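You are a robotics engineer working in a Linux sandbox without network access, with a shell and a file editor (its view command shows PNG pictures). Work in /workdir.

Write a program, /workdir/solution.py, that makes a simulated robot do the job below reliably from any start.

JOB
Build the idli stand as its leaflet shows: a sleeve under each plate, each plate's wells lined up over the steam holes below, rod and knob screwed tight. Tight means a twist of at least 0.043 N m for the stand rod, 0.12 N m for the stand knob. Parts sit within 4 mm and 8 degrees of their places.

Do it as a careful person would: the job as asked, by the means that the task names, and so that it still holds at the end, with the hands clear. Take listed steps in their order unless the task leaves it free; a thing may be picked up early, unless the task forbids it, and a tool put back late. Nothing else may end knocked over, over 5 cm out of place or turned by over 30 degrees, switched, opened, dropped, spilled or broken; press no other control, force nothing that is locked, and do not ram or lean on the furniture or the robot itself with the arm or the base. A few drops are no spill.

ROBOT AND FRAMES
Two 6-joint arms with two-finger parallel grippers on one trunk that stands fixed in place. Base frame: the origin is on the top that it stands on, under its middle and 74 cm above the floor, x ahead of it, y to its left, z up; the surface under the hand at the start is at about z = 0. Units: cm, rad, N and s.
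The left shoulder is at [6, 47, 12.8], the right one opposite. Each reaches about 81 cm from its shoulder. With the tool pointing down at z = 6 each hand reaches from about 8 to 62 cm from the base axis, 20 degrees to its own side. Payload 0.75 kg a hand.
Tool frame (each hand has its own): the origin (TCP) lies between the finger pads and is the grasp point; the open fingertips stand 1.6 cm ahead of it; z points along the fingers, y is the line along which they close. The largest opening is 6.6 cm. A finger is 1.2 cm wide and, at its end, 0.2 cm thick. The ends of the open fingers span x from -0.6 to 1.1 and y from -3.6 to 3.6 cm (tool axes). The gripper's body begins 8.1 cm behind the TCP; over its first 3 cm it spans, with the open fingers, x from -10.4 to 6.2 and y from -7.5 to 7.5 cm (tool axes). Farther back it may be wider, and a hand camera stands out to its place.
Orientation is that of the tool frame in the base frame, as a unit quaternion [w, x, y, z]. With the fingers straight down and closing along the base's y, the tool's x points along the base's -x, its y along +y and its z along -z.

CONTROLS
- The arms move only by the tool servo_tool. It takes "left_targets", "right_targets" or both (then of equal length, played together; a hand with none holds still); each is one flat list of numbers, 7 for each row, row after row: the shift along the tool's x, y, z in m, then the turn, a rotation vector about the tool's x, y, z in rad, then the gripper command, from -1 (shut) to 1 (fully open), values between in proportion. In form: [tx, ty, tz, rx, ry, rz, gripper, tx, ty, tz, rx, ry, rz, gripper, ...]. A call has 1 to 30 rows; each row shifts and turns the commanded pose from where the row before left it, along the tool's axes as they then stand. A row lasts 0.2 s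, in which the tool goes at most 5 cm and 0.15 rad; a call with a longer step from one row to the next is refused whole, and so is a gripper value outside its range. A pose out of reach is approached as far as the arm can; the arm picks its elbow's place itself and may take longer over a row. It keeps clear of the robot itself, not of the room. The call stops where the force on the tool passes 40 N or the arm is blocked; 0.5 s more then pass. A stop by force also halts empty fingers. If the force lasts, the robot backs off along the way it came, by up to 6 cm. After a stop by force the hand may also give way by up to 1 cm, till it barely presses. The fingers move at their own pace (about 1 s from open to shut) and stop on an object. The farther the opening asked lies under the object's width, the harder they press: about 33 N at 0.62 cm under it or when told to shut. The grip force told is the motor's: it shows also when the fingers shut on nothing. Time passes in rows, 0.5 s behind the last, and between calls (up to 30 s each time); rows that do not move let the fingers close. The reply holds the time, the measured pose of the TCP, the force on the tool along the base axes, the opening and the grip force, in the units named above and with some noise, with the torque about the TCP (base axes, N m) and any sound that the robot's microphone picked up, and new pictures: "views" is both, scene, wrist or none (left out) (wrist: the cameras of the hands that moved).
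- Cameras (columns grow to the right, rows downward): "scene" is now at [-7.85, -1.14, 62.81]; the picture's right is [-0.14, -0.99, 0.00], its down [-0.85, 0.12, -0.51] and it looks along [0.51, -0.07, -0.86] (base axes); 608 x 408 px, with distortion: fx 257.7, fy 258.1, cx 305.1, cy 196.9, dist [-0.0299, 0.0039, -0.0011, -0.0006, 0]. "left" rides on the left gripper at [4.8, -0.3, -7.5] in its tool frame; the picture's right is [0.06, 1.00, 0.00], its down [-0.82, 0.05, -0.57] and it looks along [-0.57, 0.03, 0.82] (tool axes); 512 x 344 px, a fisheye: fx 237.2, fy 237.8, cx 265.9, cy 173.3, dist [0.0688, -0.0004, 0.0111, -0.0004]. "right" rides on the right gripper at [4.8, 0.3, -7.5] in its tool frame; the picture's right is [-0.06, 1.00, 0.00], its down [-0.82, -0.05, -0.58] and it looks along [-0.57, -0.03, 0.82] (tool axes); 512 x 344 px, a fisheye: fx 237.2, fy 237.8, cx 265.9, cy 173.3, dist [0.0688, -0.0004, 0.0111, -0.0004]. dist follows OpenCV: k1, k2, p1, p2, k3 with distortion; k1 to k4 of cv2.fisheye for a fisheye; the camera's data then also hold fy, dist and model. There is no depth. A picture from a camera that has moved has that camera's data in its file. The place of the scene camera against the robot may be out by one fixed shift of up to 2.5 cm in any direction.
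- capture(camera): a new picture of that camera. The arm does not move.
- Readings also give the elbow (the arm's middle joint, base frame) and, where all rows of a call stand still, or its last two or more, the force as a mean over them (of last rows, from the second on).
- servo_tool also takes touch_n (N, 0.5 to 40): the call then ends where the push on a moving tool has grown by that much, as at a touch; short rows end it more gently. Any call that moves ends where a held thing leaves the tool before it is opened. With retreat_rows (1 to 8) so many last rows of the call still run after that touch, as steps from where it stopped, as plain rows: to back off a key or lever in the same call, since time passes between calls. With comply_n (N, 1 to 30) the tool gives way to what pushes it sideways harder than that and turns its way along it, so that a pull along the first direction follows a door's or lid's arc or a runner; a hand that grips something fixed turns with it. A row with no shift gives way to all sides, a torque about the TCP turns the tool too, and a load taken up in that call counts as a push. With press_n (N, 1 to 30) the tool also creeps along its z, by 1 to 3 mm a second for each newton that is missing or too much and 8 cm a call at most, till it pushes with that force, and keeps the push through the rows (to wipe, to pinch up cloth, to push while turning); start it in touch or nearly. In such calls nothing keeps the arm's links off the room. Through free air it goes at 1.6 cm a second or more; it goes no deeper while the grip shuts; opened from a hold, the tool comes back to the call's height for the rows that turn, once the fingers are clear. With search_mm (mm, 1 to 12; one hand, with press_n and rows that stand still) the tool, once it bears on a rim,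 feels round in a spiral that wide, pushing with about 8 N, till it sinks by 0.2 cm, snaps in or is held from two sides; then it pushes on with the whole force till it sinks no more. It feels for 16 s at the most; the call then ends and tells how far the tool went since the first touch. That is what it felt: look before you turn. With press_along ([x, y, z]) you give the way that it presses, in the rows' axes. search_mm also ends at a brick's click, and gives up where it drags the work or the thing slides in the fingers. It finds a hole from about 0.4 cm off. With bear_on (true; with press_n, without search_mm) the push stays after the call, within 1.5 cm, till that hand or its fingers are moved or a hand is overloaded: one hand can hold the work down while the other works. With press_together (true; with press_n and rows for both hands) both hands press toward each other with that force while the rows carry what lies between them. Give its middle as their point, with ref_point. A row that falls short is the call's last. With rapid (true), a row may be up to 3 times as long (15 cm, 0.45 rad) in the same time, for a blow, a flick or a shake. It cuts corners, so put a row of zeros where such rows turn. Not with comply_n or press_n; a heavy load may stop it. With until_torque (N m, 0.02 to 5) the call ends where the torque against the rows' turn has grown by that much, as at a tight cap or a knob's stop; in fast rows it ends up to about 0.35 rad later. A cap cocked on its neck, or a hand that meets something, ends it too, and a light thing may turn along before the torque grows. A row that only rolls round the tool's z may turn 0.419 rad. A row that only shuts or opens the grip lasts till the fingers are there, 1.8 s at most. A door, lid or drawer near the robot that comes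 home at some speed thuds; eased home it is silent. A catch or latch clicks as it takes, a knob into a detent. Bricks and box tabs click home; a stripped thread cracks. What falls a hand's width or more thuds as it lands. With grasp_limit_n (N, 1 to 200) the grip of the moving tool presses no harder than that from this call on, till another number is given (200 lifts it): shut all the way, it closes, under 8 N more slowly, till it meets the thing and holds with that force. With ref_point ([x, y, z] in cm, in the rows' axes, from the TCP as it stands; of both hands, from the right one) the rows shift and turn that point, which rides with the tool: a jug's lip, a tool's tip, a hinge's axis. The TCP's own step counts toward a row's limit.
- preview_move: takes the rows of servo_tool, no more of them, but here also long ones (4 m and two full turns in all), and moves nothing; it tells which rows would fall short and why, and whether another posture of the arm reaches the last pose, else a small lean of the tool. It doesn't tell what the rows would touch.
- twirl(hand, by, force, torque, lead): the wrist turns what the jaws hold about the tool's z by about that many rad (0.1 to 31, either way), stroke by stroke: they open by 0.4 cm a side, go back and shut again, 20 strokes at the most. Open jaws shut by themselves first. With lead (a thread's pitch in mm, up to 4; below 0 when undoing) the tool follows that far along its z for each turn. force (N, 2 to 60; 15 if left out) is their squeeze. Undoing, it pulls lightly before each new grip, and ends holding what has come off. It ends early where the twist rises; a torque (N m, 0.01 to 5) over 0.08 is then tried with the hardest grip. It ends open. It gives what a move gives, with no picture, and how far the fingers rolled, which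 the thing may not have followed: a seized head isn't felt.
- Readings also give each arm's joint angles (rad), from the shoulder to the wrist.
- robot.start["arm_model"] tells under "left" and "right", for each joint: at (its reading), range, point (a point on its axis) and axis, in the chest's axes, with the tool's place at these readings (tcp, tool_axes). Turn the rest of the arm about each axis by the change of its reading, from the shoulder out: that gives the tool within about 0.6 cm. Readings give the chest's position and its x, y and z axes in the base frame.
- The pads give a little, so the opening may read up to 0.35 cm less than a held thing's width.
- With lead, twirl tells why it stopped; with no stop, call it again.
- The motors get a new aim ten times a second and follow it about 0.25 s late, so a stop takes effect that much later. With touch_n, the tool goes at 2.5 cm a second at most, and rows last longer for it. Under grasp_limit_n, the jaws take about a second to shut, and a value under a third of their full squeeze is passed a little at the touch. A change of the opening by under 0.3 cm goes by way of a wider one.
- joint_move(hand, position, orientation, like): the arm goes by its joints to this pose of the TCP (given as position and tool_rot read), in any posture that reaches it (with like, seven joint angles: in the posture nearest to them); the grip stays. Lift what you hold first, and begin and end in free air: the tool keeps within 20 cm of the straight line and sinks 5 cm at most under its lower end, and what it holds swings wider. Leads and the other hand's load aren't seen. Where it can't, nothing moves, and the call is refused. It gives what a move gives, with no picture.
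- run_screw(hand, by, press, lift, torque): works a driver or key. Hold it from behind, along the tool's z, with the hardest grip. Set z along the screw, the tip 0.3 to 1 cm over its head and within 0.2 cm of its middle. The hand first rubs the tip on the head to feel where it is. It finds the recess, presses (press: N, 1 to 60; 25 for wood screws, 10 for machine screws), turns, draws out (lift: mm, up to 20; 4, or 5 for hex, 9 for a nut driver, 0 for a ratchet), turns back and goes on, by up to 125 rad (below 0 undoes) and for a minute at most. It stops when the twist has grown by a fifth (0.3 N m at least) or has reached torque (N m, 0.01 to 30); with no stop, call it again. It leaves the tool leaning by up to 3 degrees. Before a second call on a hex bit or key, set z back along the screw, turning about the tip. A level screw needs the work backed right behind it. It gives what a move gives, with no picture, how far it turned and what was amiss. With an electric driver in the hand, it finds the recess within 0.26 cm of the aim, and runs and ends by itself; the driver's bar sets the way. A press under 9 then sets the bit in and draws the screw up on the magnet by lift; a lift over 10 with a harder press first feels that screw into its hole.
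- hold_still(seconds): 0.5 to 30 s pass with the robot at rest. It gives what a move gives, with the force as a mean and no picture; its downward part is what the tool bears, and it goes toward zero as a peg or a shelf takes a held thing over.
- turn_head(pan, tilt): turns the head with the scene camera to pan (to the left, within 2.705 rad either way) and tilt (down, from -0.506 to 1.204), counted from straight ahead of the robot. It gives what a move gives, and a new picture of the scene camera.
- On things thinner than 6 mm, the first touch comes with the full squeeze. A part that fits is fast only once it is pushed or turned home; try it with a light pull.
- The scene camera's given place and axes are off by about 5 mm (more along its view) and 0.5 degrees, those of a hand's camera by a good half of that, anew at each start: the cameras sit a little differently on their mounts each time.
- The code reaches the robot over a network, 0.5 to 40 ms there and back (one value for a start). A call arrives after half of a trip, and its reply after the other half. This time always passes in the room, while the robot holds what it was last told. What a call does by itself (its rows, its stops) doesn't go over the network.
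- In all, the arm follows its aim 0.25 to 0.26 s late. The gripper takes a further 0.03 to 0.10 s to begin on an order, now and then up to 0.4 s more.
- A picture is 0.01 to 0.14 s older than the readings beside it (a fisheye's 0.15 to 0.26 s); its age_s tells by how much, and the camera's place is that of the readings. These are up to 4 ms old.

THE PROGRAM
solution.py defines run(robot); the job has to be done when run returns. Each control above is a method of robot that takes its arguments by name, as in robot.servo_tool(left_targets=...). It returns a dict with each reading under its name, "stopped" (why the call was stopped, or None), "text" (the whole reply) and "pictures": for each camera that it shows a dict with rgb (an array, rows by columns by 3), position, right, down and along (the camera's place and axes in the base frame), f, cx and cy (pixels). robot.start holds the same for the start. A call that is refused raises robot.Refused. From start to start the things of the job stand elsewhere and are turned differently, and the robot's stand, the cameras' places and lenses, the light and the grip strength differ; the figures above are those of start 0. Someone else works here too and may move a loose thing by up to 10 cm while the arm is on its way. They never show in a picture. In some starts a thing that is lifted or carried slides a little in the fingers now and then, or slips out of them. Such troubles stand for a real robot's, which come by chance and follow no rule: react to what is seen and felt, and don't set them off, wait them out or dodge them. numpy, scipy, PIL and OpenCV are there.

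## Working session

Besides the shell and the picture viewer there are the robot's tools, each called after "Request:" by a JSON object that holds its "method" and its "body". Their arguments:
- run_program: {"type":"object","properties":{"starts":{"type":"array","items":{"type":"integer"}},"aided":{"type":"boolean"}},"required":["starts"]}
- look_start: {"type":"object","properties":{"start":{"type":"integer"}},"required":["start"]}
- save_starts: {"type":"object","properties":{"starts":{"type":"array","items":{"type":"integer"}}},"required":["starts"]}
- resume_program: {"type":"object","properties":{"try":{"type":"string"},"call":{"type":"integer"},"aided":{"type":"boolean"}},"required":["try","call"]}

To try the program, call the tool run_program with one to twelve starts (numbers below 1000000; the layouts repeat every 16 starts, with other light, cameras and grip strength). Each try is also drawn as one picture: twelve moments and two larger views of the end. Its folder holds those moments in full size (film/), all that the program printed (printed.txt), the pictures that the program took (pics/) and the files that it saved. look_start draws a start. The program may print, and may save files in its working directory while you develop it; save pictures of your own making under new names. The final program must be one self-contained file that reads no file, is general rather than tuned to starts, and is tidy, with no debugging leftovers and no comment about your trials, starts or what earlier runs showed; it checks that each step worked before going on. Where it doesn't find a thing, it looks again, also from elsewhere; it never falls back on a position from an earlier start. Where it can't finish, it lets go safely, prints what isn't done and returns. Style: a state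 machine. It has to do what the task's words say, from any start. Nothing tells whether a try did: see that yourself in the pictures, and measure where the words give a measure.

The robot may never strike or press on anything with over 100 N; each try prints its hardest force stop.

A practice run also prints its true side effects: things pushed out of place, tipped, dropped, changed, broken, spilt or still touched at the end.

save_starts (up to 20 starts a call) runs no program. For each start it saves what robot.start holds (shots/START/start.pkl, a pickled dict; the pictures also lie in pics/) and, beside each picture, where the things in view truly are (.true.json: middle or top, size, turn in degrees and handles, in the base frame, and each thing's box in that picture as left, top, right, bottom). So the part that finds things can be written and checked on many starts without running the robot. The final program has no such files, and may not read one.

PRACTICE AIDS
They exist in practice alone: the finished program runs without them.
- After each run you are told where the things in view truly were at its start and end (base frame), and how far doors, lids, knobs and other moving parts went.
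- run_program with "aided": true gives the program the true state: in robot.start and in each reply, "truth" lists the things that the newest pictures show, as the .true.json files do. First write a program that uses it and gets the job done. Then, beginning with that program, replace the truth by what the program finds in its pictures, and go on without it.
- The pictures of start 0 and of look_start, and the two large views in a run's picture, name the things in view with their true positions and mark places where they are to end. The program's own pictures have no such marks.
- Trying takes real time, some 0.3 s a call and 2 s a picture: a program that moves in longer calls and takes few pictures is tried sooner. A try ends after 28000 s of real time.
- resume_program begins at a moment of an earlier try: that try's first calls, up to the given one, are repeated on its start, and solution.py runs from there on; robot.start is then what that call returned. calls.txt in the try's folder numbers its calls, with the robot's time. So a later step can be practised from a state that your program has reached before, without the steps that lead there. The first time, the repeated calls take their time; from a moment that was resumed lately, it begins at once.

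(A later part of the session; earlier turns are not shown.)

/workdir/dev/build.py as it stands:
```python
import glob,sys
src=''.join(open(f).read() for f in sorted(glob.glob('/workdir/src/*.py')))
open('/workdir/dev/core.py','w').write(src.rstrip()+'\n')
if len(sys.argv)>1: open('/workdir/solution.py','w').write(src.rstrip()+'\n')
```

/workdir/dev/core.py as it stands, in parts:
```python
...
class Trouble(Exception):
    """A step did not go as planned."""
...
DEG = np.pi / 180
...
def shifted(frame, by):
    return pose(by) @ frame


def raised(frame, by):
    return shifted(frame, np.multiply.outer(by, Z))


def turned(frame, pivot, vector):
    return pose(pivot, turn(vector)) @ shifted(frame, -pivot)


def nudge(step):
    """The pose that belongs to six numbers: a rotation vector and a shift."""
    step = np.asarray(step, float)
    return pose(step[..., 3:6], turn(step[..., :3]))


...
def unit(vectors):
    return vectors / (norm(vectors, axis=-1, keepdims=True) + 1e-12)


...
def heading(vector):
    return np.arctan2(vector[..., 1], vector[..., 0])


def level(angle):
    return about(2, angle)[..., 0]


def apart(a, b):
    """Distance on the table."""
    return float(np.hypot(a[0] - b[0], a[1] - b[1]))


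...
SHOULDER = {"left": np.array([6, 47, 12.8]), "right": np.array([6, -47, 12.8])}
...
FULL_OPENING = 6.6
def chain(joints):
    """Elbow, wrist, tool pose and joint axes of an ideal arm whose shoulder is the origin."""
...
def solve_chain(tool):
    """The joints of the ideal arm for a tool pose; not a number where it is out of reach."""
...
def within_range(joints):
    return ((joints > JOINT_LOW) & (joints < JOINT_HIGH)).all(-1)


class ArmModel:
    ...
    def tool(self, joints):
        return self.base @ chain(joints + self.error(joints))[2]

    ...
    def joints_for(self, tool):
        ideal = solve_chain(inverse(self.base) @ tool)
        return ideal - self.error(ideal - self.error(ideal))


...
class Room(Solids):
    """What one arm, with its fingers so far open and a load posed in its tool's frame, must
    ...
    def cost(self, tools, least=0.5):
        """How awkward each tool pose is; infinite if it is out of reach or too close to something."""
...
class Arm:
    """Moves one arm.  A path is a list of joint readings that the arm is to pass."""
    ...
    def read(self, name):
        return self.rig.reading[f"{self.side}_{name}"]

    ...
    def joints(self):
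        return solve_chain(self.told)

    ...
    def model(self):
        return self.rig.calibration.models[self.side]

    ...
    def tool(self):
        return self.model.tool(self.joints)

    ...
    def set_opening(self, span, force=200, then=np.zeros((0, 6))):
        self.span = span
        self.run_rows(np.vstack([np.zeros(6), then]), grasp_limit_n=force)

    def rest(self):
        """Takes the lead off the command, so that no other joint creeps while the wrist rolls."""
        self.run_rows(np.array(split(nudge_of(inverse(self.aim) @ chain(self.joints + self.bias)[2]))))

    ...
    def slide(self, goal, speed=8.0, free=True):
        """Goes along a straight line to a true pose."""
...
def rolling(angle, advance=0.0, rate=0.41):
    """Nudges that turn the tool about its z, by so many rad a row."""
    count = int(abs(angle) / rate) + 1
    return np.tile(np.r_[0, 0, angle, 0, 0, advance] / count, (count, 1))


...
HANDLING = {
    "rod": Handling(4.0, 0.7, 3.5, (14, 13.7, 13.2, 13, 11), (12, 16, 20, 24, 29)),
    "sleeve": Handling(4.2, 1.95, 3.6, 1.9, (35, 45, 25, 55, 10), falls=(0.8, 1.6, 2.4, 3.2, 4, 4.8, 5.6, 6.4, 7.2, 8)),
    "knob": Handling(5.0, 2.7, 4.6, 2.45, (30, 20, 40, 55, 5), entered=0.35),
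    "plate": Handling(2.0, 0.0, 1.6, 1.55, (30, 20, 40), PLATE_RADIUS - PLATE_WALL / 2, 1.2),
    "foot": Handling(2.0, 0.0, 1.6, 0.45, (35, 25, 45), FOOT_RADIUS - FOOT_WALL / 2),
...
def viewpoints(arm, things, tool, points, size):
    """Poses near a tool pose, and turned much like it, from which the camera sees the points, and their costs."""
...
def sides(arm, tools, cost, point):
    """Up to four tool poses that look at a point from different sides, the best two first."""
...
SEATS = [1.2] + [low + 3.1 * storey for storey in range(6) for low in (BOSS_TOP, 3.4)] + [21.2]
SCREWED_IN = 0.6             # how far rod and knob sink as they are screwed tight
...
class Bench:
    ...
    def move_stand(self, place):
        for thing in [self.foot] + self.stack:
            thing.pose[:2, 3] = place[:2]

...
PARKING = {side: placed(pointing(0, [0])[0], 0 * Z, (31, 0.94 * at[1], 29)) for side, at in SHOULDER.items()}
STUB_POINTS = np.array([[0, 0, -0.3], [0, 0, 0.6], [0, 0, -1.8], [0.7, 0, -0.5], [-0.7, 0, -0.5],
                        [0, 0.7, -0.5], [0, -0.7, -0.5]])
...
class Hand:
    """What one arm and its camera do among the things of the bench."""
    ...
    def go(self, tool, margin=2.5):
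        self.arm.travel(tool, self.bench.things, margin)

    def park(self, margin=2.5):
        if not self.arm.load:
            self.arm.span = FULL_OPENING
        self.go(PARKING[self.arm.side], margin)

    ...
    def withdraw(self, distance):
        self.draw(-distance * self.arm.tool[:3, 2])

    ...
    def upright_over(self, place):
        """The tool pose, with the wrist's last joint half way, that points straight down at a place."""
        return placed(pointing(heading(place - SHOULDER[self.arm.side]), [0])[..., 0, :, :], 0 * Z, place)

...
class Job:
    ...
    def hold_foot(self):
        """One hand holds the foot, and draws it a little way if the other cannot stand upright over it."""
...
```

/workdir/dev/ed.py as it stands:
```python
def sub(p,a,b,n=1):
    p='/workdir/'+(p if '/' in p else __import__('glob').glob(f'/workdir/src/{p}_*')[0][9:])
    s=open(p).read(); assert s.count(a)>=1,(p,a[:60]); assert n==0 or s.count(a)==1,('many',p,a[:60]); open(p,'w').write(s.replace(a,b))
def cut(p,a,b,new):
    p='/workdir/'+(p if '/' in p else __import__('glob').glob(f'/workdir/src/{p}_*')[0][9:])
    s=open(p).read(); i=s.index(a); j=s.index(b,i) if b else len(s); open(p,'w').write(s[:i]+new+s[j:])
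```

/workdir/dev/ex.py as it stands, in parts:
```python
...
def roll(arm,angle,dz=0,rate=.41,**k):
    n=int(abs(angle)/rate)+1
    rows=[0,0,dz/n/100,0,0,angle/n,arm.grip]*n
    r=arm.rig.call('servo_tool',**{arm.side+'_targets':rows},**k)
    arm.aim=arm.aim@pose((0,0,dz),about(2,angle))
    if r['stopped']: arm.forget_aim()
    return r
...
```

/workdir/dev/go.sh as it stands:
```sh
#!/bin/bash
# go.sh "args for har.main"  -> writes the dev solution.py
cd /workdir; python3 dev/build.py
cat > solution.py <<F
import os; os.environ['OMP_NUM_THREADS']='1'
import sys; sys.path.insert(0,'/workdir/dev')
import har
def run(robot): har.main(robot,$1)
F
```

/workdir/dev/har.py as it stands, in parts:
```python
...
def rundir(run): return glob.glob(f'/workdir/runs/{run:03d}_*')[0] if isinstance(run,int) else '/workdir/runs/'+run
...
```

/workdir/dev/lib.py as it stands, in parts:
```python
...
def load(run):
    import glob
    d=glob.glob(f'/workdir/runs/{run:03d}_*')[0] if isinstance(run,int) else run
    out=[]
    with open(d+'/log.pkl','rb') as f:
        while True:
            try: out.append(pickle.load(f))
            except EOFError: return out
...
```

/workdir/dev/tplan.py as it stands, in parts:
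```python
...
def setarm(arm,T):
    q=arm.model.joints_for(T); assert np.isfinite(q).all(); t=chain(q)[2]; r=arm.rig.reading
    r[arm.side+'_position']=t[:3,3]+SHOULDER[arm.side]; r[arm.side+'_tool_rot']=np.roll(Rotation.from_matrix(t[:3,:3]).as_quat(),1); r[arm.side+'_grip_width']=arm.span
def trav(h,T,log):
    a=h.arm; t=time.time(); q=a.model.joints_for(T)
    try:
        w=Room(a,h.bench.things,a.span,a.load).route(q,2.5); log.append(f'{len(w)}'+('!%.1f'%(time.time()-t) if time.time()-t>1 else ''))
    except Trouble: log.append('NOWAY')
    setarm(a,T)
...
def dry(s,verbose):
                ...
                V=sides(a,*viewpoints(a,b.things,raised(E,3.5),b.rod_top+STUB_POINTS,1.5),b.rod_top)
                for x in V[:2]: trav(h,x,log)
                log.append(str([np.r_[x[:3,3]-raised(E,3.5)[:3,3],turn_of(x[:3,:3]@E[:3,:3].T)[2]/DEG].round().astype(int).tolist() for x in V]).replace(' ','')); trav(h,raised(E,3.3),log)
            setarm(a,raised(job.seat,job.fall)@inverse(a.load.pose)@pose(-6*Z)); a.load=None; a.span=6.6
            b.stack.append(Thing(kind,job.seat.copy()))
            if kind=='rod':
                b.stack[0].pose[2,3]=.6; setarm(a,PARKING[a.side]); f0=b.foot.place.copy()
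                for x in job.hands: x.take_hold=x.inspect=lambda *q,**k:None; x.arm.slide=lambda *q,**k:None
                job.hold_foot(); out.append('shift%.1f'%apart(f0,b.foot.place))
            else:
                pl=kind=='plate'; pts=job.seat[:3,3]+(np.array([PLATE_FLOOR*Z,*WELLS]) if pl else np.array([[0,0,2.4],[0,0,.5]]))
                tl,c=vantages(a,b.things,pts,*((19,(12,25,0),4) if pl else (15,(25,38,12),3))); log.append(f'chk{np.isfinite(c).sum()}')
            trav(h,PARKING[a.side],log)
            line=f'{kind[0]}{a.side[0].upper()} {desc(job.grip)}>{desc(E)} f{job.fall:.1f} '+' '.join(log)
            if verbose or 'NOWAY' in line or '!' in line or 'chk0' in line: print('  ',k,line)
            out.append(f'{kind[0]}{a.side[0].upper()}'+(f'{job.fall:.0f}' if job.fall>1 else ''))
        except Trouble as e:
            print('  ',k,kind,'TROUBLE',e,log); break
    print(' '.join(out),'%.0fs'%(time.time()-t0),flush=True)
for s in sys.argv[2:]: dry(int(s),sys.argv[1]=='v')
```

```bash
cd /workdir; cp -r src /tmp/src_042; python3 - <<'E'
import sys; sys.path.insert(0,'dev')
from ed import sub
sub('60','''    def home_in(self, goal, point, tolerance, heights=(1.1, 0)):
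        """Comes down over a pose in short steps, and again while a point of the tool ends beside its place."""
        for _ in range(4):
            for height in heights:
                self.slide(raised(goal, height), 6)
''','''    def leaning(self, tool, height):
        """The pose so much higher, with the wrist leaned in by as little as keeps it within reach."""
        axis = unit(np.cross(tool[:3, 3] - SHOULDER[self.side], Z))
        tools = turned(raised(tool, height), tool[:3, 3] + height * Z, np.outer(np.arange(0, 15, 0.25) * DEG, axis))
        return tools[within_range(self.model.joints_for(tools)).argmax()]

    def home_in(self, goal, point, tolerance, heights=(1.1, 0), over=raised):
        """Comes down over a pose in short steps, and again while a point of the tool ends beside its place."""
        for _ in range(4):
            for height in heights:
                self.slide(over(goal, height), 6)
''')
sub('75','''        self.go(self.upright_over(place + 4 * Z))
        self.arm.home_in(self.upright_over(place), 0 * Z, 0.1, (2.3, 1, 0))
        self.arm.rest()
''','''        arm, goal = self.arm, self.upright_over(place)
        self.go(arm.leaning(goal, 4))
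        arm.home_in(goal, 0 * Z, 0.1, (2.3, 1, 0), over=arm.leaning)
        arm.rest()
''')
sub('75','''            arm.home_in(shifted(arm.tool, -off), 0 * Z, 0.15)
''','''            arm.home_in(shifted(arm.tool, -off), 0 * Z, 0.15, over=arm.leaning)
''')
sub('75','''        self.arm.set_opening(HANDLING[kind].release, then=rolling(-self.arm.joints[5]))
        self.withdraw(5)
''','''        arm = self.arm
        arm.set_opening(HANDLING[kind].release, then=rolling(-arm.joints[5]))
        arm.slide(arm.leaning(arm.tool, 4), 10)
''')
sub('80','''GIVE = 0.18 ''','''KNOB_GRIP = 3.3              # height on the knob of the tool that turns it
GIVE = 0.18 ''')
sub('80','''        to_go, place = top[2] - self.heights.setdefault("rod", top[2]) + SCREWED_IN, top - 2.0 * Z
''','''        highest = hand.upright_over(top * (1, 1, 0) + (SEATS[-1] + KNOB_GRIP) * Z)
        if not within_range(hand.arm.model.joints_for(highest)):
            raise Trouble("the stand is still too far off to turn its knob")
        to_go, place = top[2] - self.heights.setdefault("rod", top[2]) + SCREWED_IN, top - 2.0 * Z
''')
sub('80','''        costs = [Room(hand.arm, others, FULL_OPENING).cost(hand.upright_over(knob.place + np.outer([3, 7], Z))).max()
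                 for hand in self.hands]
''','''        costs = [Room(hand.arm, others, FULL_OPENING).cost(hand.arm.leaning(hand.upright_over(knob.place), KNOB_GRIP)[None])
                 + apart(knob.place, SHOULDER[hand.arm.side]) for hand in self.hands]
''')
sub('80','''        place = place + 3.3 * Z
''','''        place = place + KNOB_GRIP * Z
''')
E
grep -n "def turned" -A6 src/10*; grep -n "def raised" -A5 src/10*; grep -n "def apart" -A4 src/10*; grep -n "def move_stand" -A10 src/70*; grep -n "^SEATS\|^SCREWED" src/*; cat dev/lint.py | head -30; sed -n 1,80p dev/har.py
```

```text
93:def turned(frame, pivot, vector):
94-    return pose(pivot, turn(vector)) @ shifted(frame, -pivot)
95-
96-
97-def nudge(step):
98-    """The pose that belongs to six numbers: a rotation vector and a shift."""
99-    step = np.asarray(step, float)
89:def raised(frame, by):
90-    return shifted(frame, np.multiply.outer(by, Z))
91-
92-
93-def turned(frame, pivot, vector):
94-    return pose(pivot, turn(vector)) @ shifted(frame, -pivot)
123:def apart(a, b):
124-    """Distance on the table."""
125-    return float(np.hypot(a[0] - b[0], a[1] - b[1]))
126-
127-
58:    def move_stand(self, place):
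59-        for thing in [self.foot] + self.stack:
60-            thing.pose[:2, 3] = place[:2]
61-
62-    def frame(self, view):
63-        """Finds the table and the walls round it."""
64-        self.area = find_table(view)
65-        if not self.area:
66-            raise Trouble("the table is not in sight")
67-        _, back, right, left = self.area
68-        self.bounds[1:] = [Thing("wall", standing(back, 0)), Thing("wall", standing(0, right, 0, -np.pi / 2)),
src/70_bench.py:7:SEATS = [1.2] + [low + 3.1 * storey for storey in range(6) for low in (BOSS_TOP, 3.4)] + [21.2]
src/70_bench.py:8:SCREWED_IN = 0.6             # how far rod and knob sink as they are screwed tight
import ast,re,builtins
src=open('/workdir/solution.py').read(); tree=ast.parse(src); words=re.findall(r'[A-Za-z_]\w*',src)
from collections import Counter; C=Counter(words); names=set()
for n in ast.walk(tree):
    if isinstance(n,(ast.FunctionDef,ast.ClassDef)): names.add(n.name)
    elif isinstance(n,ast.Name) and isinstance(n.ctx,ast.Store): names.add(n.id)
    elif isinstance(n,ast.Attribute) and isinstance(n.ctx,ast.Store): names.add(n.attr)
    elif isinstance(n,(ast.Import,ast.ImportFrom)): names|={(a.asname or a.name).split('.')[0] for a in n.names}
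    elif isinstance(n,ast.arg): names.add(n.arg)
print('once:',[n for n in names if C[n]==1])
print('undefined:',{n.id for n in ast.walk(tree) if isinstance(n,ast.Name) and isinstance(n.ctx,ast.Load) and n.id not in names and not hasattr(builtins,n.id)})
for f in ast.walk(tree):
    if isinstance(f,ast.FunctionDef):
        st={n.id for n in ast.walk(f) if isinstance(n,ast.Name) and isinstance(n.ctx,ast.Store)}|{a.arg for a in f.args.args}; ld={n.id for n in ast.walk(f) if isinstance(n,ast.Name) and isinstance(n.ctx,ast.Load)}
        if st-ld-{'_','self'}: print('unused in',f.name,st-ld-{'_','self'})
L=src.split('\n'); print('lines',len(L),'over 120:',[i+1 for i,l in enumerate(L) if len(l)>120])
print([l.strip() for l in L if re.search(r'\b(trial|earlier run|start \d|debug|TODO|layout|truth)',l,re.I)])
"""dev harness: runs core.Job with logging (trace.txt, log.pkl, job_<call>.pkl)"""
import sys,os,time,pickle,functools,glob,traceback; sys.path.insert(0,'/workdir/dev')
from lib import Rec,load
import core
from core import *
np.set_printoptions(precision=2,suppress=True,linewidth=200)
S=type('S',(),{})(); S.G=np.eye(4); S.f=None; S.job=None; S.stop=None; S.quiet=0; S.dump=True; S.fits=[]; S.peek=True
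NAMES={'plate':'idli plate','sleeve':'spacer sleeve','foot':'idli stand foot','rod':'stand rod','knob':'stand knob'}
def log(*a):
    if S.f: print(f'{S.rob.n:4d}',*a,file=S.f,flush=True)
def tru(kind,near):
    T=[t for t in getattr(S.rob,'lastt',None) or [] if t['name']==NAMES[kind]] if 'lastt' in S.rob.__dict__ else []
    if not T: return None
    t=dict(min(T,key=lambda t:norm(carry(S.G,t['centre'])-near))); t['c']=carry(S.G,t['centre']); return t
def vs(kind,mid):
    t=tru(kind,mid)
    return '' if t is None else f"| true {t['centre']} err {mid-t['c']} yaw {t['yaw']} tilt {t.get('tilt')}"
def gauge_from(T):
    pl=[np.array(t['centre'][:2]) for t in T if t['name']=='idli plate']; M=np.array(S.job.rig.calibration.marks)[:,:2]
    A=np.array([min(pl,key=lambda p:apart(p,m)) for m in M])
    x=least_squares(lambda x:(A@about(2,x[2])[:2,:2].T+x[:2]-M).ravel(),np.zeros(3),loss='soft_l1',f_scale=.1).x
    S.G=standing(x[0],x[1],0,x[2]); log('gauge',x)
class Stop(BaseException): pass
def patch(owner,name,after):
    f=getattr(owner,name)
    @functools.wraps(f)
    def g(*a,**k):
        r=f(*a,**k)
        try: after(r,*a,**k)
        except Exception: log('LOGERR',traceback.format_exc()[-300:])
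        return r
    setattr(owner,name,g)
def state(name):
    f=getattr(Job,name)
    @functools.wraps(f)
    def g(job):
        if S.dump:
            rb,rd=job.rig.robot,job.rig.reading; job.rig.robot=job.rig.reading=None
            pickle.dump((job,name,S.G),open(f'job_{S.rob.n:04d}_{name}.pkl','wb')); job.rig.robot,job.rig.reading=rb,rd
        log(f'== {name} n={len(job.bench.stack)} {job.hand.arm.side} t={job.rig.reading["time_s"]:.0f} real={time.time()-S.t0:.0f}')
        if S.stop and S.stop(job,name): raise Stop
        try: r=f(job)
        except Trouble as e: log('TROUBLE',e); raise
        except Exception as e:
            if not S.dump: raise
            log('CRASH',traceback.format_exc()); raise Trouble('CRASH '+repr(e))
        if name=='calibrate' and S.rob.__dict__.get('lastt'): gauge_from(S.T0)
        if name=='map_table': S.T0=S.rob.__dict__.get('lastt')
        if name=='survey':
            b=job.bench; log('  loose',''.join(p.kind[0].upper() if p.lying else p.kind[0] for p in b.loose),'foot',b.foot and b.foot.place[:2],vs('foot',b.foot.middle+.33*Z) if b.foot else '')
        if name=='plan' and r==job.pick: log('  ',job.hand.arm.side,job.part.kind,job.part.middle,desc(job.grip),'ASIDE' if job.aside is not None else '')
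        return r
    setattr(Job,name,g)
def desc(T): return f'az{heading(np.cross(T[:3,1],Z))/DEG:.0f} t{np.arccos(np.clip(-T[2,2],-1,1))/DEG:.0f}'
def on_plates(r,view,area,**k):
    if k.get('height') and sys._getframe(2).f_code.co_name=='find_seated': log('    plates',[(f.pose[:3,3].round(2).tolist(),'yaw %.1f q%.2f'%(heading(f.pose[:,0])/DEG+30,f.quality),vs('plate',f.pose[:3,3]+1.2*Z)) for f in r])
def on_seek(r,view,shape,guess,slack,enough=0,up=2):
    who=sys._getframe(up).f_code.co_name
    if who in('rate','find_foot') or who=='refit' and sys._getframe(up+2).f_code.co_name!='inspect' or sys._getframe(up+1).f_code.co_name=='find_foot': return
    d=nudge_of(inverse(guess)@r.pose); log(f'    seek {who} q{r.quality:.2f} s{r.shown:.2f} d{d[3:]} r{(d[:3]/DEG).round(1)}'); S.fits.append((S.rob.n,who,r,shape))
def on_look(r,h,exact=False):
    if h.arm.load: p=h.held; m=p.middle; log('    held',p.kind,m,'tilt %.1f yaw %.1f w %.2f'%(np.arccos(min(p.pose[2,2],1))/DEG,heading(p.pose[:,0])/DEG+30,h.arm.opening),vs(p.kind,m))
def on_slide(r,a,goal,*x,**k):
    t=a.tool; log('    slide',a.side[0],'z %.1f miss'%goal[2,3],t[:3,3]-goal[:3,3],(turn_of(t[:3,:3]@goal[:3,:3].T)/DEG).round(1),'F',a.read('contact_force'))
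def on_rows(r,a,steps,**k):
    if steps[:,2].sum()>.5 and abs(steps[:,:2]).max()==0: log('    roll %.1f'%steps[:,2].sum(),k,str(a.rig.reading['stopped'])[:20],'q6 %.2f'%a.joints[5],'M',a.read('moment'),'F',a.read('contact_force'),a.tool[:3,3],a.opening)
def peek(h,tag):
    h.arm.run_rows(np.zeros((4,6))); M=h.arm.read('moment'); h.arm.view(True); T=S.rob.lastt
    log('    TRUE',tag,'M',M,'q6 %.3f'%h.arm.joints[5],[(t['name'][-4:],t['centre'][2],t['yaw']) for t in T if apart(carry(S.G,t['centre']),h.bench.foot.place)<2 and t['centre'][2]>14],[t['centre'] for t in T if t['name']=='stand knob'])
def knob_trials():
    wb,ls=Hand.wind_back,Hand.leave_screw
    def wind_back(h,kind,place):
        if kind=='knob': peek(h,'before wind back'); S.place=place
        wb(h,kind,place)
    def tighten(h,kind,place,torque,rate,old=Hand.tighten):
        if kind=='rod': return old(h,kind,place,torque,rate)
        for torque,opt in [(.16,{}),(.16,{}),(.16,{'press_n':10}),(.25,{}),(.25,{'press_n':15}),(.35,{'press_n':15}),(.5,{'press_n':20})]:
            try:
                h.wind_back(kind,place); h.shut_on(kind); peek(h,'shut')
                r=h.arm.run_rows(rolling(2.3,rate=.08),until_torque=torque,**opt); peek(h,f'{torque} {opt} {r}')
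```

```bash
cd /workdir; python3 - <<'E'
import sys; sys.path.insert(0,'dev')
from ed import sub
sub('75','arm.leaning(arm.tool, 4), 10)','arm.leaning(arm.tool, 5), 10)')
sub('80','''        costs = [Room(hand.arm, others, FULL_OPENING).cost(hand.arm.leaning(hand.upright_over(knob.place), KNOB_GRIP)[None])
                 + apart(knob.place, SHOULDER[hand.arm.side]) for hand in self.hands]
''','''        tools = [hand.arm.leaning(hand.upright_over(knob.place), KNOB_GRIP) for hand in self.hands]
        costs = [Room(arm, others, FULL_OPENING).cost(tool) + apart(knob.place, SHOULDER[arm.side])
                 for arm, tool in zip(self.rig.arms, tools)]
''')
E
python3 dev/build.py; sed -n 80,140p dev/har.py | grep -n "def replay" -A12
cat > dev/tscrew.py <<'E'
"kinematic dry run of the screw states with the stand at many places (job pickles of run 042)"
import sys,pickle,copy; sys.path.insert(0,'/workdir/dev')
import har,core
from core import *
from lib import load
np.set_printoptions(precision=2,suppress=True,linewidth=200)
D=har.rundir(42)
class R: Refused=RuntimeError
def setq(arm,q):
    t=chain(q)[2]; r=arm.rig.reading; r[arm.side+'_position']=t[:3,3]+SHOULDER[arm.side]; r[arm.side+'_tool_rot']=np.roll(Rotation.from_matrix(t[:3,:3]).as_quat(),1); r[arm.side+'_grip_width']=arm.span; arm.aim=t
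LOG=[]
def follow(a,path,speed,free=True):
    for q in path: assert np.isfinite(q).all(); LOG.append(q)
    setq(a,path[-1])
def rows(a,steps,**k):
    t=a.told
    for s in steps: t=t@nudge(s)
    q=solve_chain(t); assert np.isfinite(q).all(); setq(a,q); LOG.append(q)
    if 'grasp_limit_n' in k and a.span==0: a.rig.reading[a.side+'_grip_width']=HANDLING[KIND].width
    if 'until_torque' in k: setq(a,q-np.r_[0,0,0,0,0,steps[:,2].sum()-.1]); return True
Arm.follow=follow; Arm.run_rows=rows; Arm.rest=lambda a:None
Hand.look=lambda h,exact=False:None
core.seek=core.seek_thin=lambda *a,**k:None
def pin(guess,fits,what):
    list(itertools.islice(fits,2)); return guess.copy()
core.pinpoint=pin
lean=[]
st=Hand.straddle
def straddle(h,p): st(h,p); lean.append(np.arccos(-h.arm.tool[2,2])/DEG)
Hand.straddle=straddle
for KIND,f in (('knob','job_0566_screw_knob.pkl'),('rod','job_0088_screw_rod.pkl')):
  for xy in eval(sys.argv[1]):
    job,name,_=pickle.load(open(D+'/'+f,'rb')); job.rig.robot=R; job.rig.reading={}
    for h in job.hands: setq(h.arm,h.arm.model.joints_for(PARKING[h.arm.side]))
    job.bench.move_stand(np.array(xy)); LOG.clear(); lean.clear(); job.bench.loose=[]
    try:
        n=getattr(job,name)(); job.heights[KIND]+=1; n(); job.hand.park(); out='ok'
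    except Trouble as e: out='TROUBLE '+str(e)
    L=np.array(LOG) if LOG else np.zeros((1,6))
    print(KIND,xy,job.hand.arm.side,'d %.1f'%apart(xy,SHOULDER[job.hand.arm.side]),out,'lean',np.round(lean,1),'elbow min %.2f pitch max %.2f'%(L[:,2].min(),L[:,4].max()),flush=True)
E
time OMP_NUM_THREADS=1 python3 dev/tscrew.py "[(29.25,-1.73),(29.6,-1.2),(30.2,-0.4),(30.7,0.3),(29,3),(20,0),(12,-4),(36,-12),(8,12)]"
```

```text
59:def replay(run,call,name='*'):
60-    "job at that call, fed with the logged replies"
61-    job,name,S.G=loadjob(run,call,name); S.rob=job.rig.robot=Replay(run,call); job.rig.reading=S.rob.start; S.job=job; S.dump=False; S.f=sys.stdout; S.t0=time.time()
knob (29.25, -1.73) right d 50.9 ok lean [0.] elbow min 0.42 pitch max 2.05
knob (29.6, -1.2) right d 51.5 ok lean [0.3] elbow min 0.42 pitch max 2.03
knob (30.2, -0.4) right d 52.5 ok lean [3.] elbow min 0.43 pitch max 2.03
knob (30.7, 0.3) left d 52.8 ok lean [4.5] elbow min 0.42 pitch max 2.04
knob (29, 3) left d 49.6 ok lean [0.] elbow min 0.47 pitch max 2.05
knob (20, 0) right d 49.0 ok lean [0.] elbow min 0.50 pitch max 2.05
knob (12, -4) right d 43.4 ok lean [0.] elbow min 0.93 pitch max 1.93
knob (36, -12) right d 46.1 ok lean [0.] elbow min 0.65 pitch max 2.01
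knob (8, 12) left d 35.1 ok lean [0.] elbow min 1.32 pitch max 1.84
rod (29.25, -1.73) right d 50.9 ok lean [0.] elbow min 0.52 pitch max 2.01
rod (29.6, -1.2) right d 51.5 TROUBLE the stand is still too far off to turn its knob lean [] elbow min 0.71 pitch max 1.90
rod (30.2, -0.4) right d 52.5 TROUBLE the stand is still too far off to turn its knob lean [] elbow min 0.84 pitch max 1.85
rod (30.7, 0.3) right d 53.4 TROUBLE the stand is still too far off to turn its knob lean [] elbow min 0.76 pitch max 1.88
rod (29, 3) right d 55.0 TROUBLE the stand is still too far off to turn its knob lean [] elbow min 0.78 pitch max 1.87
rod (20, 0) right d 49.0 ok lean [0.] elbow min 0.65 pitch max 2.01
rod (12, -4) right d 43.4 ok lean [0.] elbow min 0.94 pitch max 2.01
rod (36, -12) right d 46.1 ok lean [0.] elbow min 0.78 pitch max 2.01
rod (8, 12) right d 59.0 TROUBLE the stand is still too far off to turn its knob lean [] elbow min 0.62 pitch max 1.94
real	0m4.378s
user	0m3.982s
sys	0m0.285s
```

```bash
cd /workdir; cat > /tmp/e.py <<'E'
import sys; sys.path.insert(0,'dev')
import har,numpy as np
from lib import load
for run in (36,38,39,41,42):
    L=load(har.rundir(run)); E=[]
    for c,e in enumerate(L):
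        r=e[2]
        if not isinstance(r,dict): continue
        for s in ('left','right'):
            q=r.get(s+'_joint angles')
            if q is not None and e[1].get(s+'_targets'): E.append((round(q[3],3),c,s,round(q[5],2),r[s+'_position'][2],r['stopped'],[k for k in r if 'reach' in k]))
    E.sort(key=lambda e:e[0]); print(run,E[:4]); print('   pitch',max(E,key=lambda e:e[3]))
E
OMP_NUM_THREADS=1 python3 /tmp/e.py
```

```text
36 [(0.492, 14, 'right', 1.74, 25.4, None, []), (0.506, 335, 'left', 1.59, 24.53, None, []), (0.506, 336, 'left', 1.59, 24.52, None, []), (0.623, 337, 'left', 1.83, 33.22, None, [])]
   pitch (1.246, 90, 'right', 1.85, 25.5, None, [])
38 [(0.674, 39, 'right', 1.61, 22.31, None, []), (0.674, 40, 'right', 1.61, 22.33, None, []), (0.73, 402, 'left', 1.45, 24.77, None, []), (0.735, 401, 'left', 1.45, 24.76, None, [])]
   pitch (1.271, 621, 'right', 1.97, 28.72, None, [])
39 [(0.482, 240, 'left', 1.27, 36.03, None, []), (0.494, 520, 'left', 1.55, 27.7, None, []), (0.531, 370, 'left', 1.5, 24.83, None, []), (0.539, 369, 'left', 1.5, 24.83, None, [])]
   pitch (1.431, 125, 'right', 1.81, 31.68, None, [])
41 [(0.595, 563, 'right', 2.05, 28.44, None, []), (0.599, 300, 'left', 1.25, 30.8, None, []), (0.599, 301, 'left', 1.42, 27.4, None, []), (0.6, 365, 'left', 1.52, 25.26, None, [])]
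   pitch (0.595, 563, 'right', 2.05, 28.44, None, [])
42 [(0.454, 130, 'right', 2.0, 23.58, None, []), (0.456, 129, 'right', 2.0, 23.59, None, []), (0.529, 93, 'right', 1.81, 25.96, None, []), (0.545, 126, 'right', 1.99, 24.57, None, [])]
   pitch (0.454, 130, 'right', 2.0, 23.58, None, [])
```

```bash
cd /workdir; python3 - <<'E'
s=open('dev/tplan.py').read()
s=s.replace("job.hold_foot(); out.append('shift%.1f'%apart(f0,b.foot.place))",
"""job.hold_foot(); out.append('shift%.1f'%apart(f0,b.foot.place))
                if OFF:
                    sh=SHOULDER[job.hand.arm.side]; u=level(heading(b.foot.place-sh)+OFF[1]*DEG); b.move_stand(b.foot.place+OFF[0]*u)
                out.append('d%.1f'%apart(b.foot.place,SHOULDER[job.hand.arm.side]))
                hh=job.hand; hh.arm.span=4; sides(hh.arm,*viewpoints(hh.arm,b.things,hh.upright_over(b.rod_top+4*Z),b.rod_top+STUB_POINTS,1.5),b.rod_top)""")
s=s.replace("    print(' '.join(out),","""    else:
        try:
            knob=b.stack[-1]; h=min(job.hands,key=lambda h:apart(knob.place,SHOULDER[h.arm.side])); a=h.arm; a.span=5; log=[]
            others=[t for t in b.things if t not in (knob,b.stack[0])]; G=h.upright_over(knob.place+KNOB_GRIP*Z)
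            c=Room(a,others,FULL_OPENING).cost(a.leaning(G,0))
            for x in sides(a,*viewpoints(a,b.things,h.upright_over(knob.place+7*Z),knob.middle+.8*Z+1.5*STUB_POINTS,2.25),knob.middle)[:2]: trav(h,x,log)
            trav(h,a.leaning(G,4),log); setarm(a,a.leaning(G,5)); trav(h,PARKING[a.side],log); out.append('K%.1f '%c+' '.join(log))
        except Trouble as e: out.append('KNOB TROUBLE '+str(e))
    print(' '.join(out),""")
s=s.replace("for s in sys.argv[2:]:","import os; OFF=eval(os.environ.get('OFF','None'))\nfor s in sys.argv[2:]:")
open('dev/tplan.py','w').write(s)
E
export OMP_NUM_THREADS=1; (OFF="(1.7,0)" timeout 560 python3 dev/tplan.py q $(seq 0 15) > /tmp/a.txt 2>&1 &  OFF="(1.2,90)" timeout 560 python3 dev/tplan.py q $(seq 0 15) > /tmp/b.txt 2>&1; wait); cat /tmp/a.txt /tmp/b.txt
```

```text
   rod az-46 t12 az-60 t12
L0 14 shift0.0 d48.6 rL sR8 pL sR5 pR sL2 pL sR pL sR pR sL pR kR K1.3 1 1 2 1 6s
   rod az47 t12 az75 t12
L1 13 shift3.3 d41.5 rR sL8 pL (look) sR pR sL2 pL sR pL sR pR sR pR kR K0.6 1 2 2 1 8s
   rod az-58 t16 az-75 t16
L2 14 shift4.0 d49.8 rL sR8 pL (look) sR pR sR2 pL sL pL sR pR sR pR kR K1.9 1 2 2 1 8s
   rod az45 t24 az90 t24
L3 14 shift2.5 d38.0 rR sL8 pL sR5 pR sL2 pL sR pR sR pL sR pR kR K0.6 1 2 2 1 10s
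   rod az-45 t12 az-90 t12
L4 14 shift0.0 d46.6 rL sR8 pL sL5 pR sL2 pL sR pR sR pL sR pR kR K0.9 1 2 2 1 7s
   rod az44 t24 az60 t24
L5 14 shift0.0 d49.0 rR sR8 pL sR5 pR sR2 pL sR pL sL pR sR pR kR K1.4 1 2 2 1 7s
   rod az50 t20 az60 t20
L6 14 shift0.0 d46.7 rR sR8 pL sR5 pR sL2 pL sL pR sL pL sL pR kR K0.9 1 2 2 1 7s
   rod az-45 t16 az-60 t16
L7 14 shift4.0 d50.9 rL sR8 pL sL5 pR sR2 pL sL pL sL pR sL pR kR K3.4 1 1 2 1 9s
   rod az60 t12 az90 t12
L8 14 shift0.0 d40.2 rR sR8 pL sR5 pR sR2 pL sR pL sL pR sR pR kR K0.6 1 2 2 1 9s
   rod az60 t12 az60 t12
   10 pR az-60 t30>az75 t30 f0.0 1 3!1.1 1 [[-10,2,-2,0],[-8,10,-2,-40],[-6,-2,1,40],[-12,6,-2,-20]] 2 chk127 1
L9 14 shift4.0 d43.4 rR sL8 pL sL5 pR sR4 pL sR pL sL pR sR pR kR K0.6 1 2 2 1 9s
   rod az-45 t12 az-120 t12
L10 14 shift0.0 d48.8 rL sR8 pL sR5 pR sR2 pR sR pR sL pL sL pL kL K0.9 1 2 2 1 10s
   rod az-60 t12 az-75 t12
L11 14 shift0.0 d46.9 rL sR8 pL sL5 pR sR2 pL sR pR sL pR sR pL kR K0.9 1 2 2 1 7s
   rod az-46 t12 az-60 t12
L12 14 shift3.3 d48.7 rL sL8 pL sL5 pR sL2 pL sL pL sL pR sR pR kR K1.3 1 2 2 1 9s
   rod az56 t16 az120 t16
L13 14 shift0.0 d47.9 rR sR8 pL sR5 pR sR2 pL sL pL sL pR sR pR kR K1.0 1 2 2 1 12s
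   rod az60 t12 az90 t12
L14 14 shift2.5 d39.7 rR sR8 pL sR5 pR sR2 pL sR pL sL pR sR pR kR K0.6 1 2 2 1 9s
   rod az55 t16 az75 t16
L15 14 shift1.5 d42.4 rR sR8 pL sL5 pR sR2 pL sL pL sL pR sL pR kR K0.6 1 2 2 1 9s
   rod az-46 t12 az-60 t12
L0 14 shift0.0 d46.9 rL sR8 pL sR5 pR sR2 pL sR pL sR pR sL pR kR K0.9 1 2 2 1 7s
   rod az47 t12 az75 t12
L1 13 shift3.3 d39.8 rR sL8 pL (look) sR pR sL2 pL sR pL sR pR sR pR kR K0.6 1 2 2 1 7s
   rod az-58 t16 az-75 t16
L2 14 shift4.0 d48.1 rL sR8 pL (look) sR pL sL2 pR sR pL sR pR sR pR kR K1.1 1 2 2 1 7s
   rod az45 t24 az90 t24
L3 14 shift2.5 d36.3 rR sL8 pR sR5 pL sL2 pL sR pR sR pL sR pR kR K0.6 1 2 2 1 9s
   rod az-45 t12 az-90 t12
L4 14 shift0.0 d44.9 rL sL8 pL sR5 pR sL2 pL sR pL sR pR sR pR kR K0.7 1 2 2 1 6s
   rod az44 t24 az60 t24
L5 14 shift0.0 d47.3 rR sR8 pL sR5 pR sR2 pL sR pL sR pR sL pR kR K0.9 1 2 2 1 7s
   rod az50 t20 az60 t20
L6 14 shift0.0 d45.0 rR sL8 pL sR5 pR sR2 pL sR pR sL pL sL pR kR K0.7 1 2 2 1 8s
   rod az-45 t16 az-60 t16
L7 14 shift4.0 d49.2 rL sR8 pL sL5 pR sL2 pL sR pL sL pR sL pR kR K1.5 1 2 2 1 9s
   rod az60 t12 az90 t12
L8 14 shift0.0 d38.5 rR sR8 pL sR5 pR sR2 pL sR pL sL pR sR pR kR K0.6 1 2 2 1 9s
   rod az60 t12 az60 t12
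   10 pR az-60 t30>az75 t30 f0.0 1 3!1.1 1 [[-10,2,-2,0],[-8,10,-2,-40],[-6,-2,1,40],[-12,6,-2,-20]] 2 chk138 1
L9 14 shift4.0 d41.7 rR sL8 pL sR5 pR sL2 pL sL pL sR pR sR pR kR K0.6 1 2 2 1 9s
   rod az-45 t12 az-120 t12
L10 14 shift0.0 d47.1 rL sR8 pL sR5 pR sR2 pR sL pL sR pR sL pL kL K0.9 1 2 2 1 9s
   rod az-60 t12 az-75 t12
L11 14 shift0.0 d45.2 rL sR8 pR sL5 pL sR2 pL sR pR sL pR sR pL kR K0.7 1 2 2 1 8s
   rod az-46 t12 az-60 t12
L12 14 shift3.3 d47.0 rL sL8 pL sL5 pR sL2 pL sL pL sL pR sR pR kR K0.9 1 2 2 1 8s
   rod az56 t16 az120 t16
L13 14 shift0.0 d46.2 rR sR8 pL sR5 pR sR2 pL sL pL sL pR sR pR kR K0.8 1 2 2 1 9s
   rod az60 t12 az90 t12
L14 14 shift2.5 d38.0 rR sR8 pL sR5 pR sR2 pL sR pL sL pR sR pR kR K0.6 1 2 2 1 9s
   rod az55 t16 az75 t16
L15 14 shift1.5 d40.7 rR sR8 pL sR5 pR sL2 pL sL pR sL pL sL pR kR K0.6 1 2 2 1 9s
```

```bash
cd /workdir; python3 dev/build.py x; python3 dev/lint.py; dev/go.sh "stop=lambda j,n: har.time.time()-har.S.t0>3300"
```

```text
once: []
undefined: {'trouble', 'refusal'}
unused in board_outline {'eye'}
unused in leaflet_outline {'eye'}
lines 2524 over 120: []
[]
```

Request:
{"method": "run_program", "body": {"starts": [39]}}

```text
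start 39: the program ran to its end; ended at 896 s after 638 calls; force stops 0; side effects: none; picture: runs/043_start39/film.png
truly, at the start (base frame, cm): idli stand foot middle [30.2, 0.4, 0.9], turned 165.0 degrees; spacer sleeve middle [41.2, 28.8, 1.4], turned -98.0 degrees; idli plate middle [29.2, 16.0, 1.2], turned -90.0 degrees; spacer sleeve middle [21.6, -9.8, 1.4], turned -157.0 degrees; idli plate middle [34.4, -24.3, 1.2], turned -25.0 degrees; spacer sleeve middle [15.8, -18.6, 1.4], turned 153.0 degrees; idli plate middle [10.6, 28.5, 1.2], turned -165.0 degrees; spacer sleeve middle [43.8, 10.2, 1.4], turned 77.0 degrees; idli plate middle [32.4, -49.9, 1.2], turned -138.0 degrees; spacer sleeve middle [52.0, 26.0, 1.4], turned -87.0 degrees; idli plate middle [36.9, 43.2, 1.2], turned 83.0 degrees; spacer sleeve middle [43.7, 18.1, 1.4], turned -46.0 degrees; idli plate middle [56.7, -42.5, 1.2], turned -63.0 degrees; stand rod middle [43.5, 4.6, 11.6], turned -90.0 degrees; stand knob middle [8.0, -0.2, 1.6], turned 70.0 degrees; sleeve holder middle [43.7, -2.5, 2.0], turned -90.0 degrees
truly, at the end (base frame, cm): idli stand foot middle [27.9, -3.3, 0.9], turned 160.0 degrees; idli plate middle [27.8, -3.3, 4.6], turned -64.0 degrees; idli plate middle [27.8, -3.3, 7.7], turned -5.0 degrees; idli plate middle [27.9, -3.2, 10.8], turned -63.0 degrees; idli plate middle [27.9, -3.2, 13.9], turned -2.0 degrees; idli plate middle [27.9, -3.3, 17.0], turned -64.0 degrees; idli plate middle [27.8, -3.3, 20.1], turned -3.0 degrees; stand rod middle [27.9, -3.3, 11.2], turned -107.0 degrees; stand knob middle [27.9, -3.3, 22.2], turned 145.0 degrees
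hold_foot: the foot is not where it was
pick: the sleeve is not where it was
The idli stand is built.
calls 638 real 2523 stack 14 troubles Counter({1: 1, 3: 1})
```

```bash
cd /workdir; python3 dev/build.py x; grep -c CRASH runs/043*/trace.txt; grep -A48 -m1 "== hold_foot" runs/043*/trace.txt | cut -c1-170; grep -A32 "== screw_knob" runs/043*/trace.txt | cut -c1-170
```

```text
0
  75 == hold_foot n=1 left t=122 real=253
  77     seek refit q0.59 s0.83 d[-0.19 -0.25 -0.02] r[-0.1 -0.   0. ]
  77     refit 0.59
  77     inspect foot [30.75  0.03  0.54] 
  78     slide l z 5.3 miss [ 0.05 -0.2  -0.16] [ 0.4  0.1 -0.2] F [-2.4, 2.4, 0.1]
  79     seek refit q0.67 s0.66 d[0.16 0.24 0.13] r[-0.2 -0.1  0. ]
  79     refit 0.67
  79     inspect foot [30.91  0.27  0.67] 
  80     slide l z 3.5 miss [-0.    0.   -0.08] [ 0.1 -0.1  0. ] F [0.1, -0.1, 1.8]
  81     slide l z 2.4 miss [0.07 0.06 0.05] [-0.4 -0.1  0.2] F [-0.1, -0.7, 1.7]
  83     slide l z 2.5 miss [ 0.42  0.04 -0.  ] [-0.  -0.1  0.7] F [-1.0, 2.9, 1.9]
  84     seek refit q0.26 s0.63 d[ 0.86  0.97 -0.07] r[ 0. -0.  0.]
  84     refit 0.26
  84 TROUBLE the foot is not where it was
  84 == recover n=1 right t=134 real=280
  87     slide l z 7.4 miss [-0.04 -0.   -0.01] [ 0.1 -0.1  0.2] F [1.7, -3.3, -1.4]
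  87 == survey n=1 right t=137 real=288
  89   loose ppppppkssssss foot [29.8  -1.58] 
  89 == choose n=1 right t=141 real=297
  89 == hold_foot n=1 right t=141 real=297
  91     seek refit q0.60 s0.76 d[-0.15 -0.45 -0.1 ] r[-0.  0. -0.]
  91     refit 0.60
  91     inspect foot [29.64 -2.03  0.57] 
  92     slide l z 5.3 miss [-0.13 -0.14 -0.17] [ 0.3 -0.1 -0.2] F [-2.5, 3.5, 0.1]
  93     seek refit q0.50 s0.62 d[0.07 0.23 0.1 ] r[ 0.   0.2 -0. ]
  93     refit 0.50
  93     inspect foot [29.71 -1.8   0.67] 
  94     slide l z 3.5 miss [-0.04  0.06 -0.2 ] [0.  0.3 0.1] F [0.2, 0.2, 1.2]
  95     slide l z 2.4 miss [ 0.01 -0.04  0.09] [-0.1  0.1  0.3] F [0.8, 0.1, 3.5]
  97     slide l z 2.5 miss [0.51 0.26 0.03] [-0.1 -0.2 -0.4] F [-2.9, 6.5, 2.5]
  98     seek refit q0.47 s0.60 d[0.43 1.19 0.06] r[ 0.   0.1 -0. ]
  98     refit 0.47
  98     inspect foot [29.29 -3.79  0.73] 
  98 == screw_rod n=1 right t=154 real=322
 100     seek <genexpr> q0.74 s1.00 d[-0.01  0.02  0.09] r[ 0.  0. -0.]
 102     seek <genexpr> q0.89 s0.67 d[-0.   -0.07  0.18] r[-0. -0.  0.]
 102     intersect [29.23 -3.87 22.5 ] miss 0.01 moved [-0.05 -0.07  0.2 ] 
 102     pinpoint the top of the rod [29.23 -3.87 22.5 ] 
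 105     slide r z 22.8 miss [-0.05 -0.04  0.04] [-0.1  0.1 -0. ] F [3.8, 5.2, 1.3]
 106     slide r z 21.5 miss [ 0.07 -0.09  0.  ] [-0.1  0.1  0.1] F [3.0, 5.9, 1.8]
 107     slide r z 20.5 miss [ 0.08 -0.06  0.06] [0.  0.1 0.1] F [4.0, 5.3, 2.0]
 108     slide r z 22.8 miss [-0.04  0.06 -0.2 ] [-0.4  0.2 -0.1] F [-2.1, -4.3, -3.2]
 109     slide r z 21.5 miss [-0.07 -0.07  0.06] [ 0.2 -0.   0.1] F [3.1, 5.8, 2.0]
 110     slide r z 20.5 miss [ 0.03 -0.02 -0.29] [-0.1 -0.1 -0.2] F [0.5, 1.5, 0.7]
 113     roll 5.4 {'grasp_limit_n': 15} None q6 2.69 M [-0.04, -0.03, -0.02] F [-0.6, -0.1, 0.6] [29.24 -3.91 20.2 ] 0.72
 115     roll 5.4 {'grasp_limit_n': 15} None q6 2.70 M [0.02, 0.03, -0.03] F [-0.9, -1.5, 0.0] [29.18 -3.8  20.11] 0.72
 117     roll 5.4 {'grasp_limit_n': 15} None q6 2.70 M [0.12, 0.01, -0.03] F [-3.0, -3.6, 0.4] [29.02 -3.82 20.04] 0.72
 119     roll 5.4 {'grasp_limit_n': 15} None q6 2.70 M [-0.1, 0.13, 0.04] F [1.6, 1.6, 0.5] [29.21 -3.83 20.12] 0.55
 121     roll 5.4 {'grasp_limit_n': 15} None q6 2.70 M [0.03, 0.03, 0.03] F [0.3, -0.4, -0.5] [29.2  -3.87 20.01] 0.55
 593 == screw_knob n=14 left t=800 real=2133
 595     slide r z 26.2 miss [-0.1   0.03  0.04] [-0.4  0.1 -0.1] F [-3.1, -3.3, -2.9]
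 596     seek <genexpr> q0.94 s0.83 d[0.01 0.2  0.14] r[ 0. -0. -0.]
 599     seek <genexpr> q0.72 s1.00 d[0.02 0.08 0.07] r[-0.  0.  0.]
 599     intersect [28.53 -3.41 21.4 ] miss 0.02 moved [-0.17 -0.01  0.2 ] 
 599     pinpoint the knob [28.53 -3.41 21.4 ] 
 602     slide r z 27.0 miss [ 0.12  0.13 -0.25] [-0.1  0.1 -0.1] F [0.2, 1.5, 2.2]
 603     slide r z 25.7 miss [-0.01 -0.1   0.25] [-0.1 -0.3  0.4] F [3.0, 6.6, 3.8]
 604     slide r z 24.7 miss [0.04 0.   0.08] [ 0.1  0.1 -0.3] F [4.1, 6.3, 3.4]
 607     roll 5.4 {'grasp_limit_n': 8} None q6 2.70 M [-0.05, -0.09, 0.01] F [0.4, -0.4, 3.0] [28.59 -3.4  25.1 ] 2.85
 609     roll 5.4 {'grasp_limit_n': 8} None q6 2.70 M [-0.06, 0.04, 0.03] F [2.0, 2.0, 0.1] [28.55 -3.34 24.83] 2.85
 611     roll 5.4 {'grasp_limit_n': 8} None q6 2.70 M [0.08, -0.07, 0.02] F [-0.8, -2.4, 0.3] [28.58 -3.37 24.68] 2.9
 613     roll 5.4 {'grasp_limit_n': 8} None q6 2.70 M [0.04, -0.07, 0.03] F [-1.4, -3.9, 1.1] [28.61 -3.51 24.37] 2.92
 615     roll 5.4 {'grasp_limit_n': 8} None q6 2.70 M [-0.01, -0.1, 0.04] F [-1.4, -2.9, 0.6] [28.56 -3.43 24.3 ] 2.85
 617     roll 5.4 {'grasp_limit_n': 8} None q6 2.70 M [-0.09, 0.06, 0.02] F [2.6, 3.1, 5.9] [28.57 -3.36 24.1 ] 2.85
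 619     roll 5.4 {'grasp_limit_n': 8} None q6 2.69 M [-0.08, 0.04, 0.12] F [2.5, 4.8, 7.0] [28.56 -3.29 23.9 ] 2.88
 622     roll 3.2 {'until_torque': 0.18} stopped in row 4 (ri q6 -2.47 M [0.07, -0.03, -0.07] F [-0.8, 0.0, 0.5] [28.58 -3.38 24.01] 2.83
 623     roll 0.6 {'until_torque': 0.18} stopped in row 4 (ri q6 -2.40 M [0.05, -0.04, -0.08] F [-0.2, -0.8, 0.6] [28.56 -3.37 24.01] 2.83
 624     roll 0.6 {'until_torque': 0.18} stopped in row 4 (ri q6 -2.31 M [0.06, -0.05, -0.07] F [-1.2, -1.0, -0.1] [28.55 -3.37 24.01] 2.8
 625     roll 2.3 {'grasp_limit_n': 200} None q6 -0.01 M [-0.05, 0.04, 0.0] F [2.2, 3.2, 1.3] [28.56 -3.32 23.96] 4.6
 626     slide r z 29.0 miss [ 0.02  0.07 -0.39] [-0.5  0.4  0.2] F [-3.1, -6.1, -3.5]
 626 == check_knob n=14 right t=882 real=2503
 629     seek <genexpr> q0.74 s0.74 d[0.05 0.08 0.16] r[-0.  0.  0.]
 632     seek <genexpr> q0.76 s1.00 d[-0.04 -0.06  0.08] r[ 0.  0. -0.]
 632     intersect [28.55 -3.47 20.8 ] miss 0.08 moved [ 0.02 -0.07  0.2 ] 
 634     seek <genexpr> q0.76 s0.61 d[-0.05 -0.05  0.14] r[0. 0. 0.]
 634     intersect [28.53 -3.46 20.82] miss 0.05 moved [ 0.   -0.05  0.22] 
 634     intersect [28.57 -3.47 20.71] miss 0.01 moved [ 0.04 -0.07  0.11] 
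 634     pinpoint the knob [28.57 -3.47 20.71] 
 634 == survey n=14 right t=891 real=2517
 638   loose  foot [28.57 -3.47] 
 638 == choose n=14 right t=896 real=2523
 638 == finish n=14 right t=896 real=2523
```

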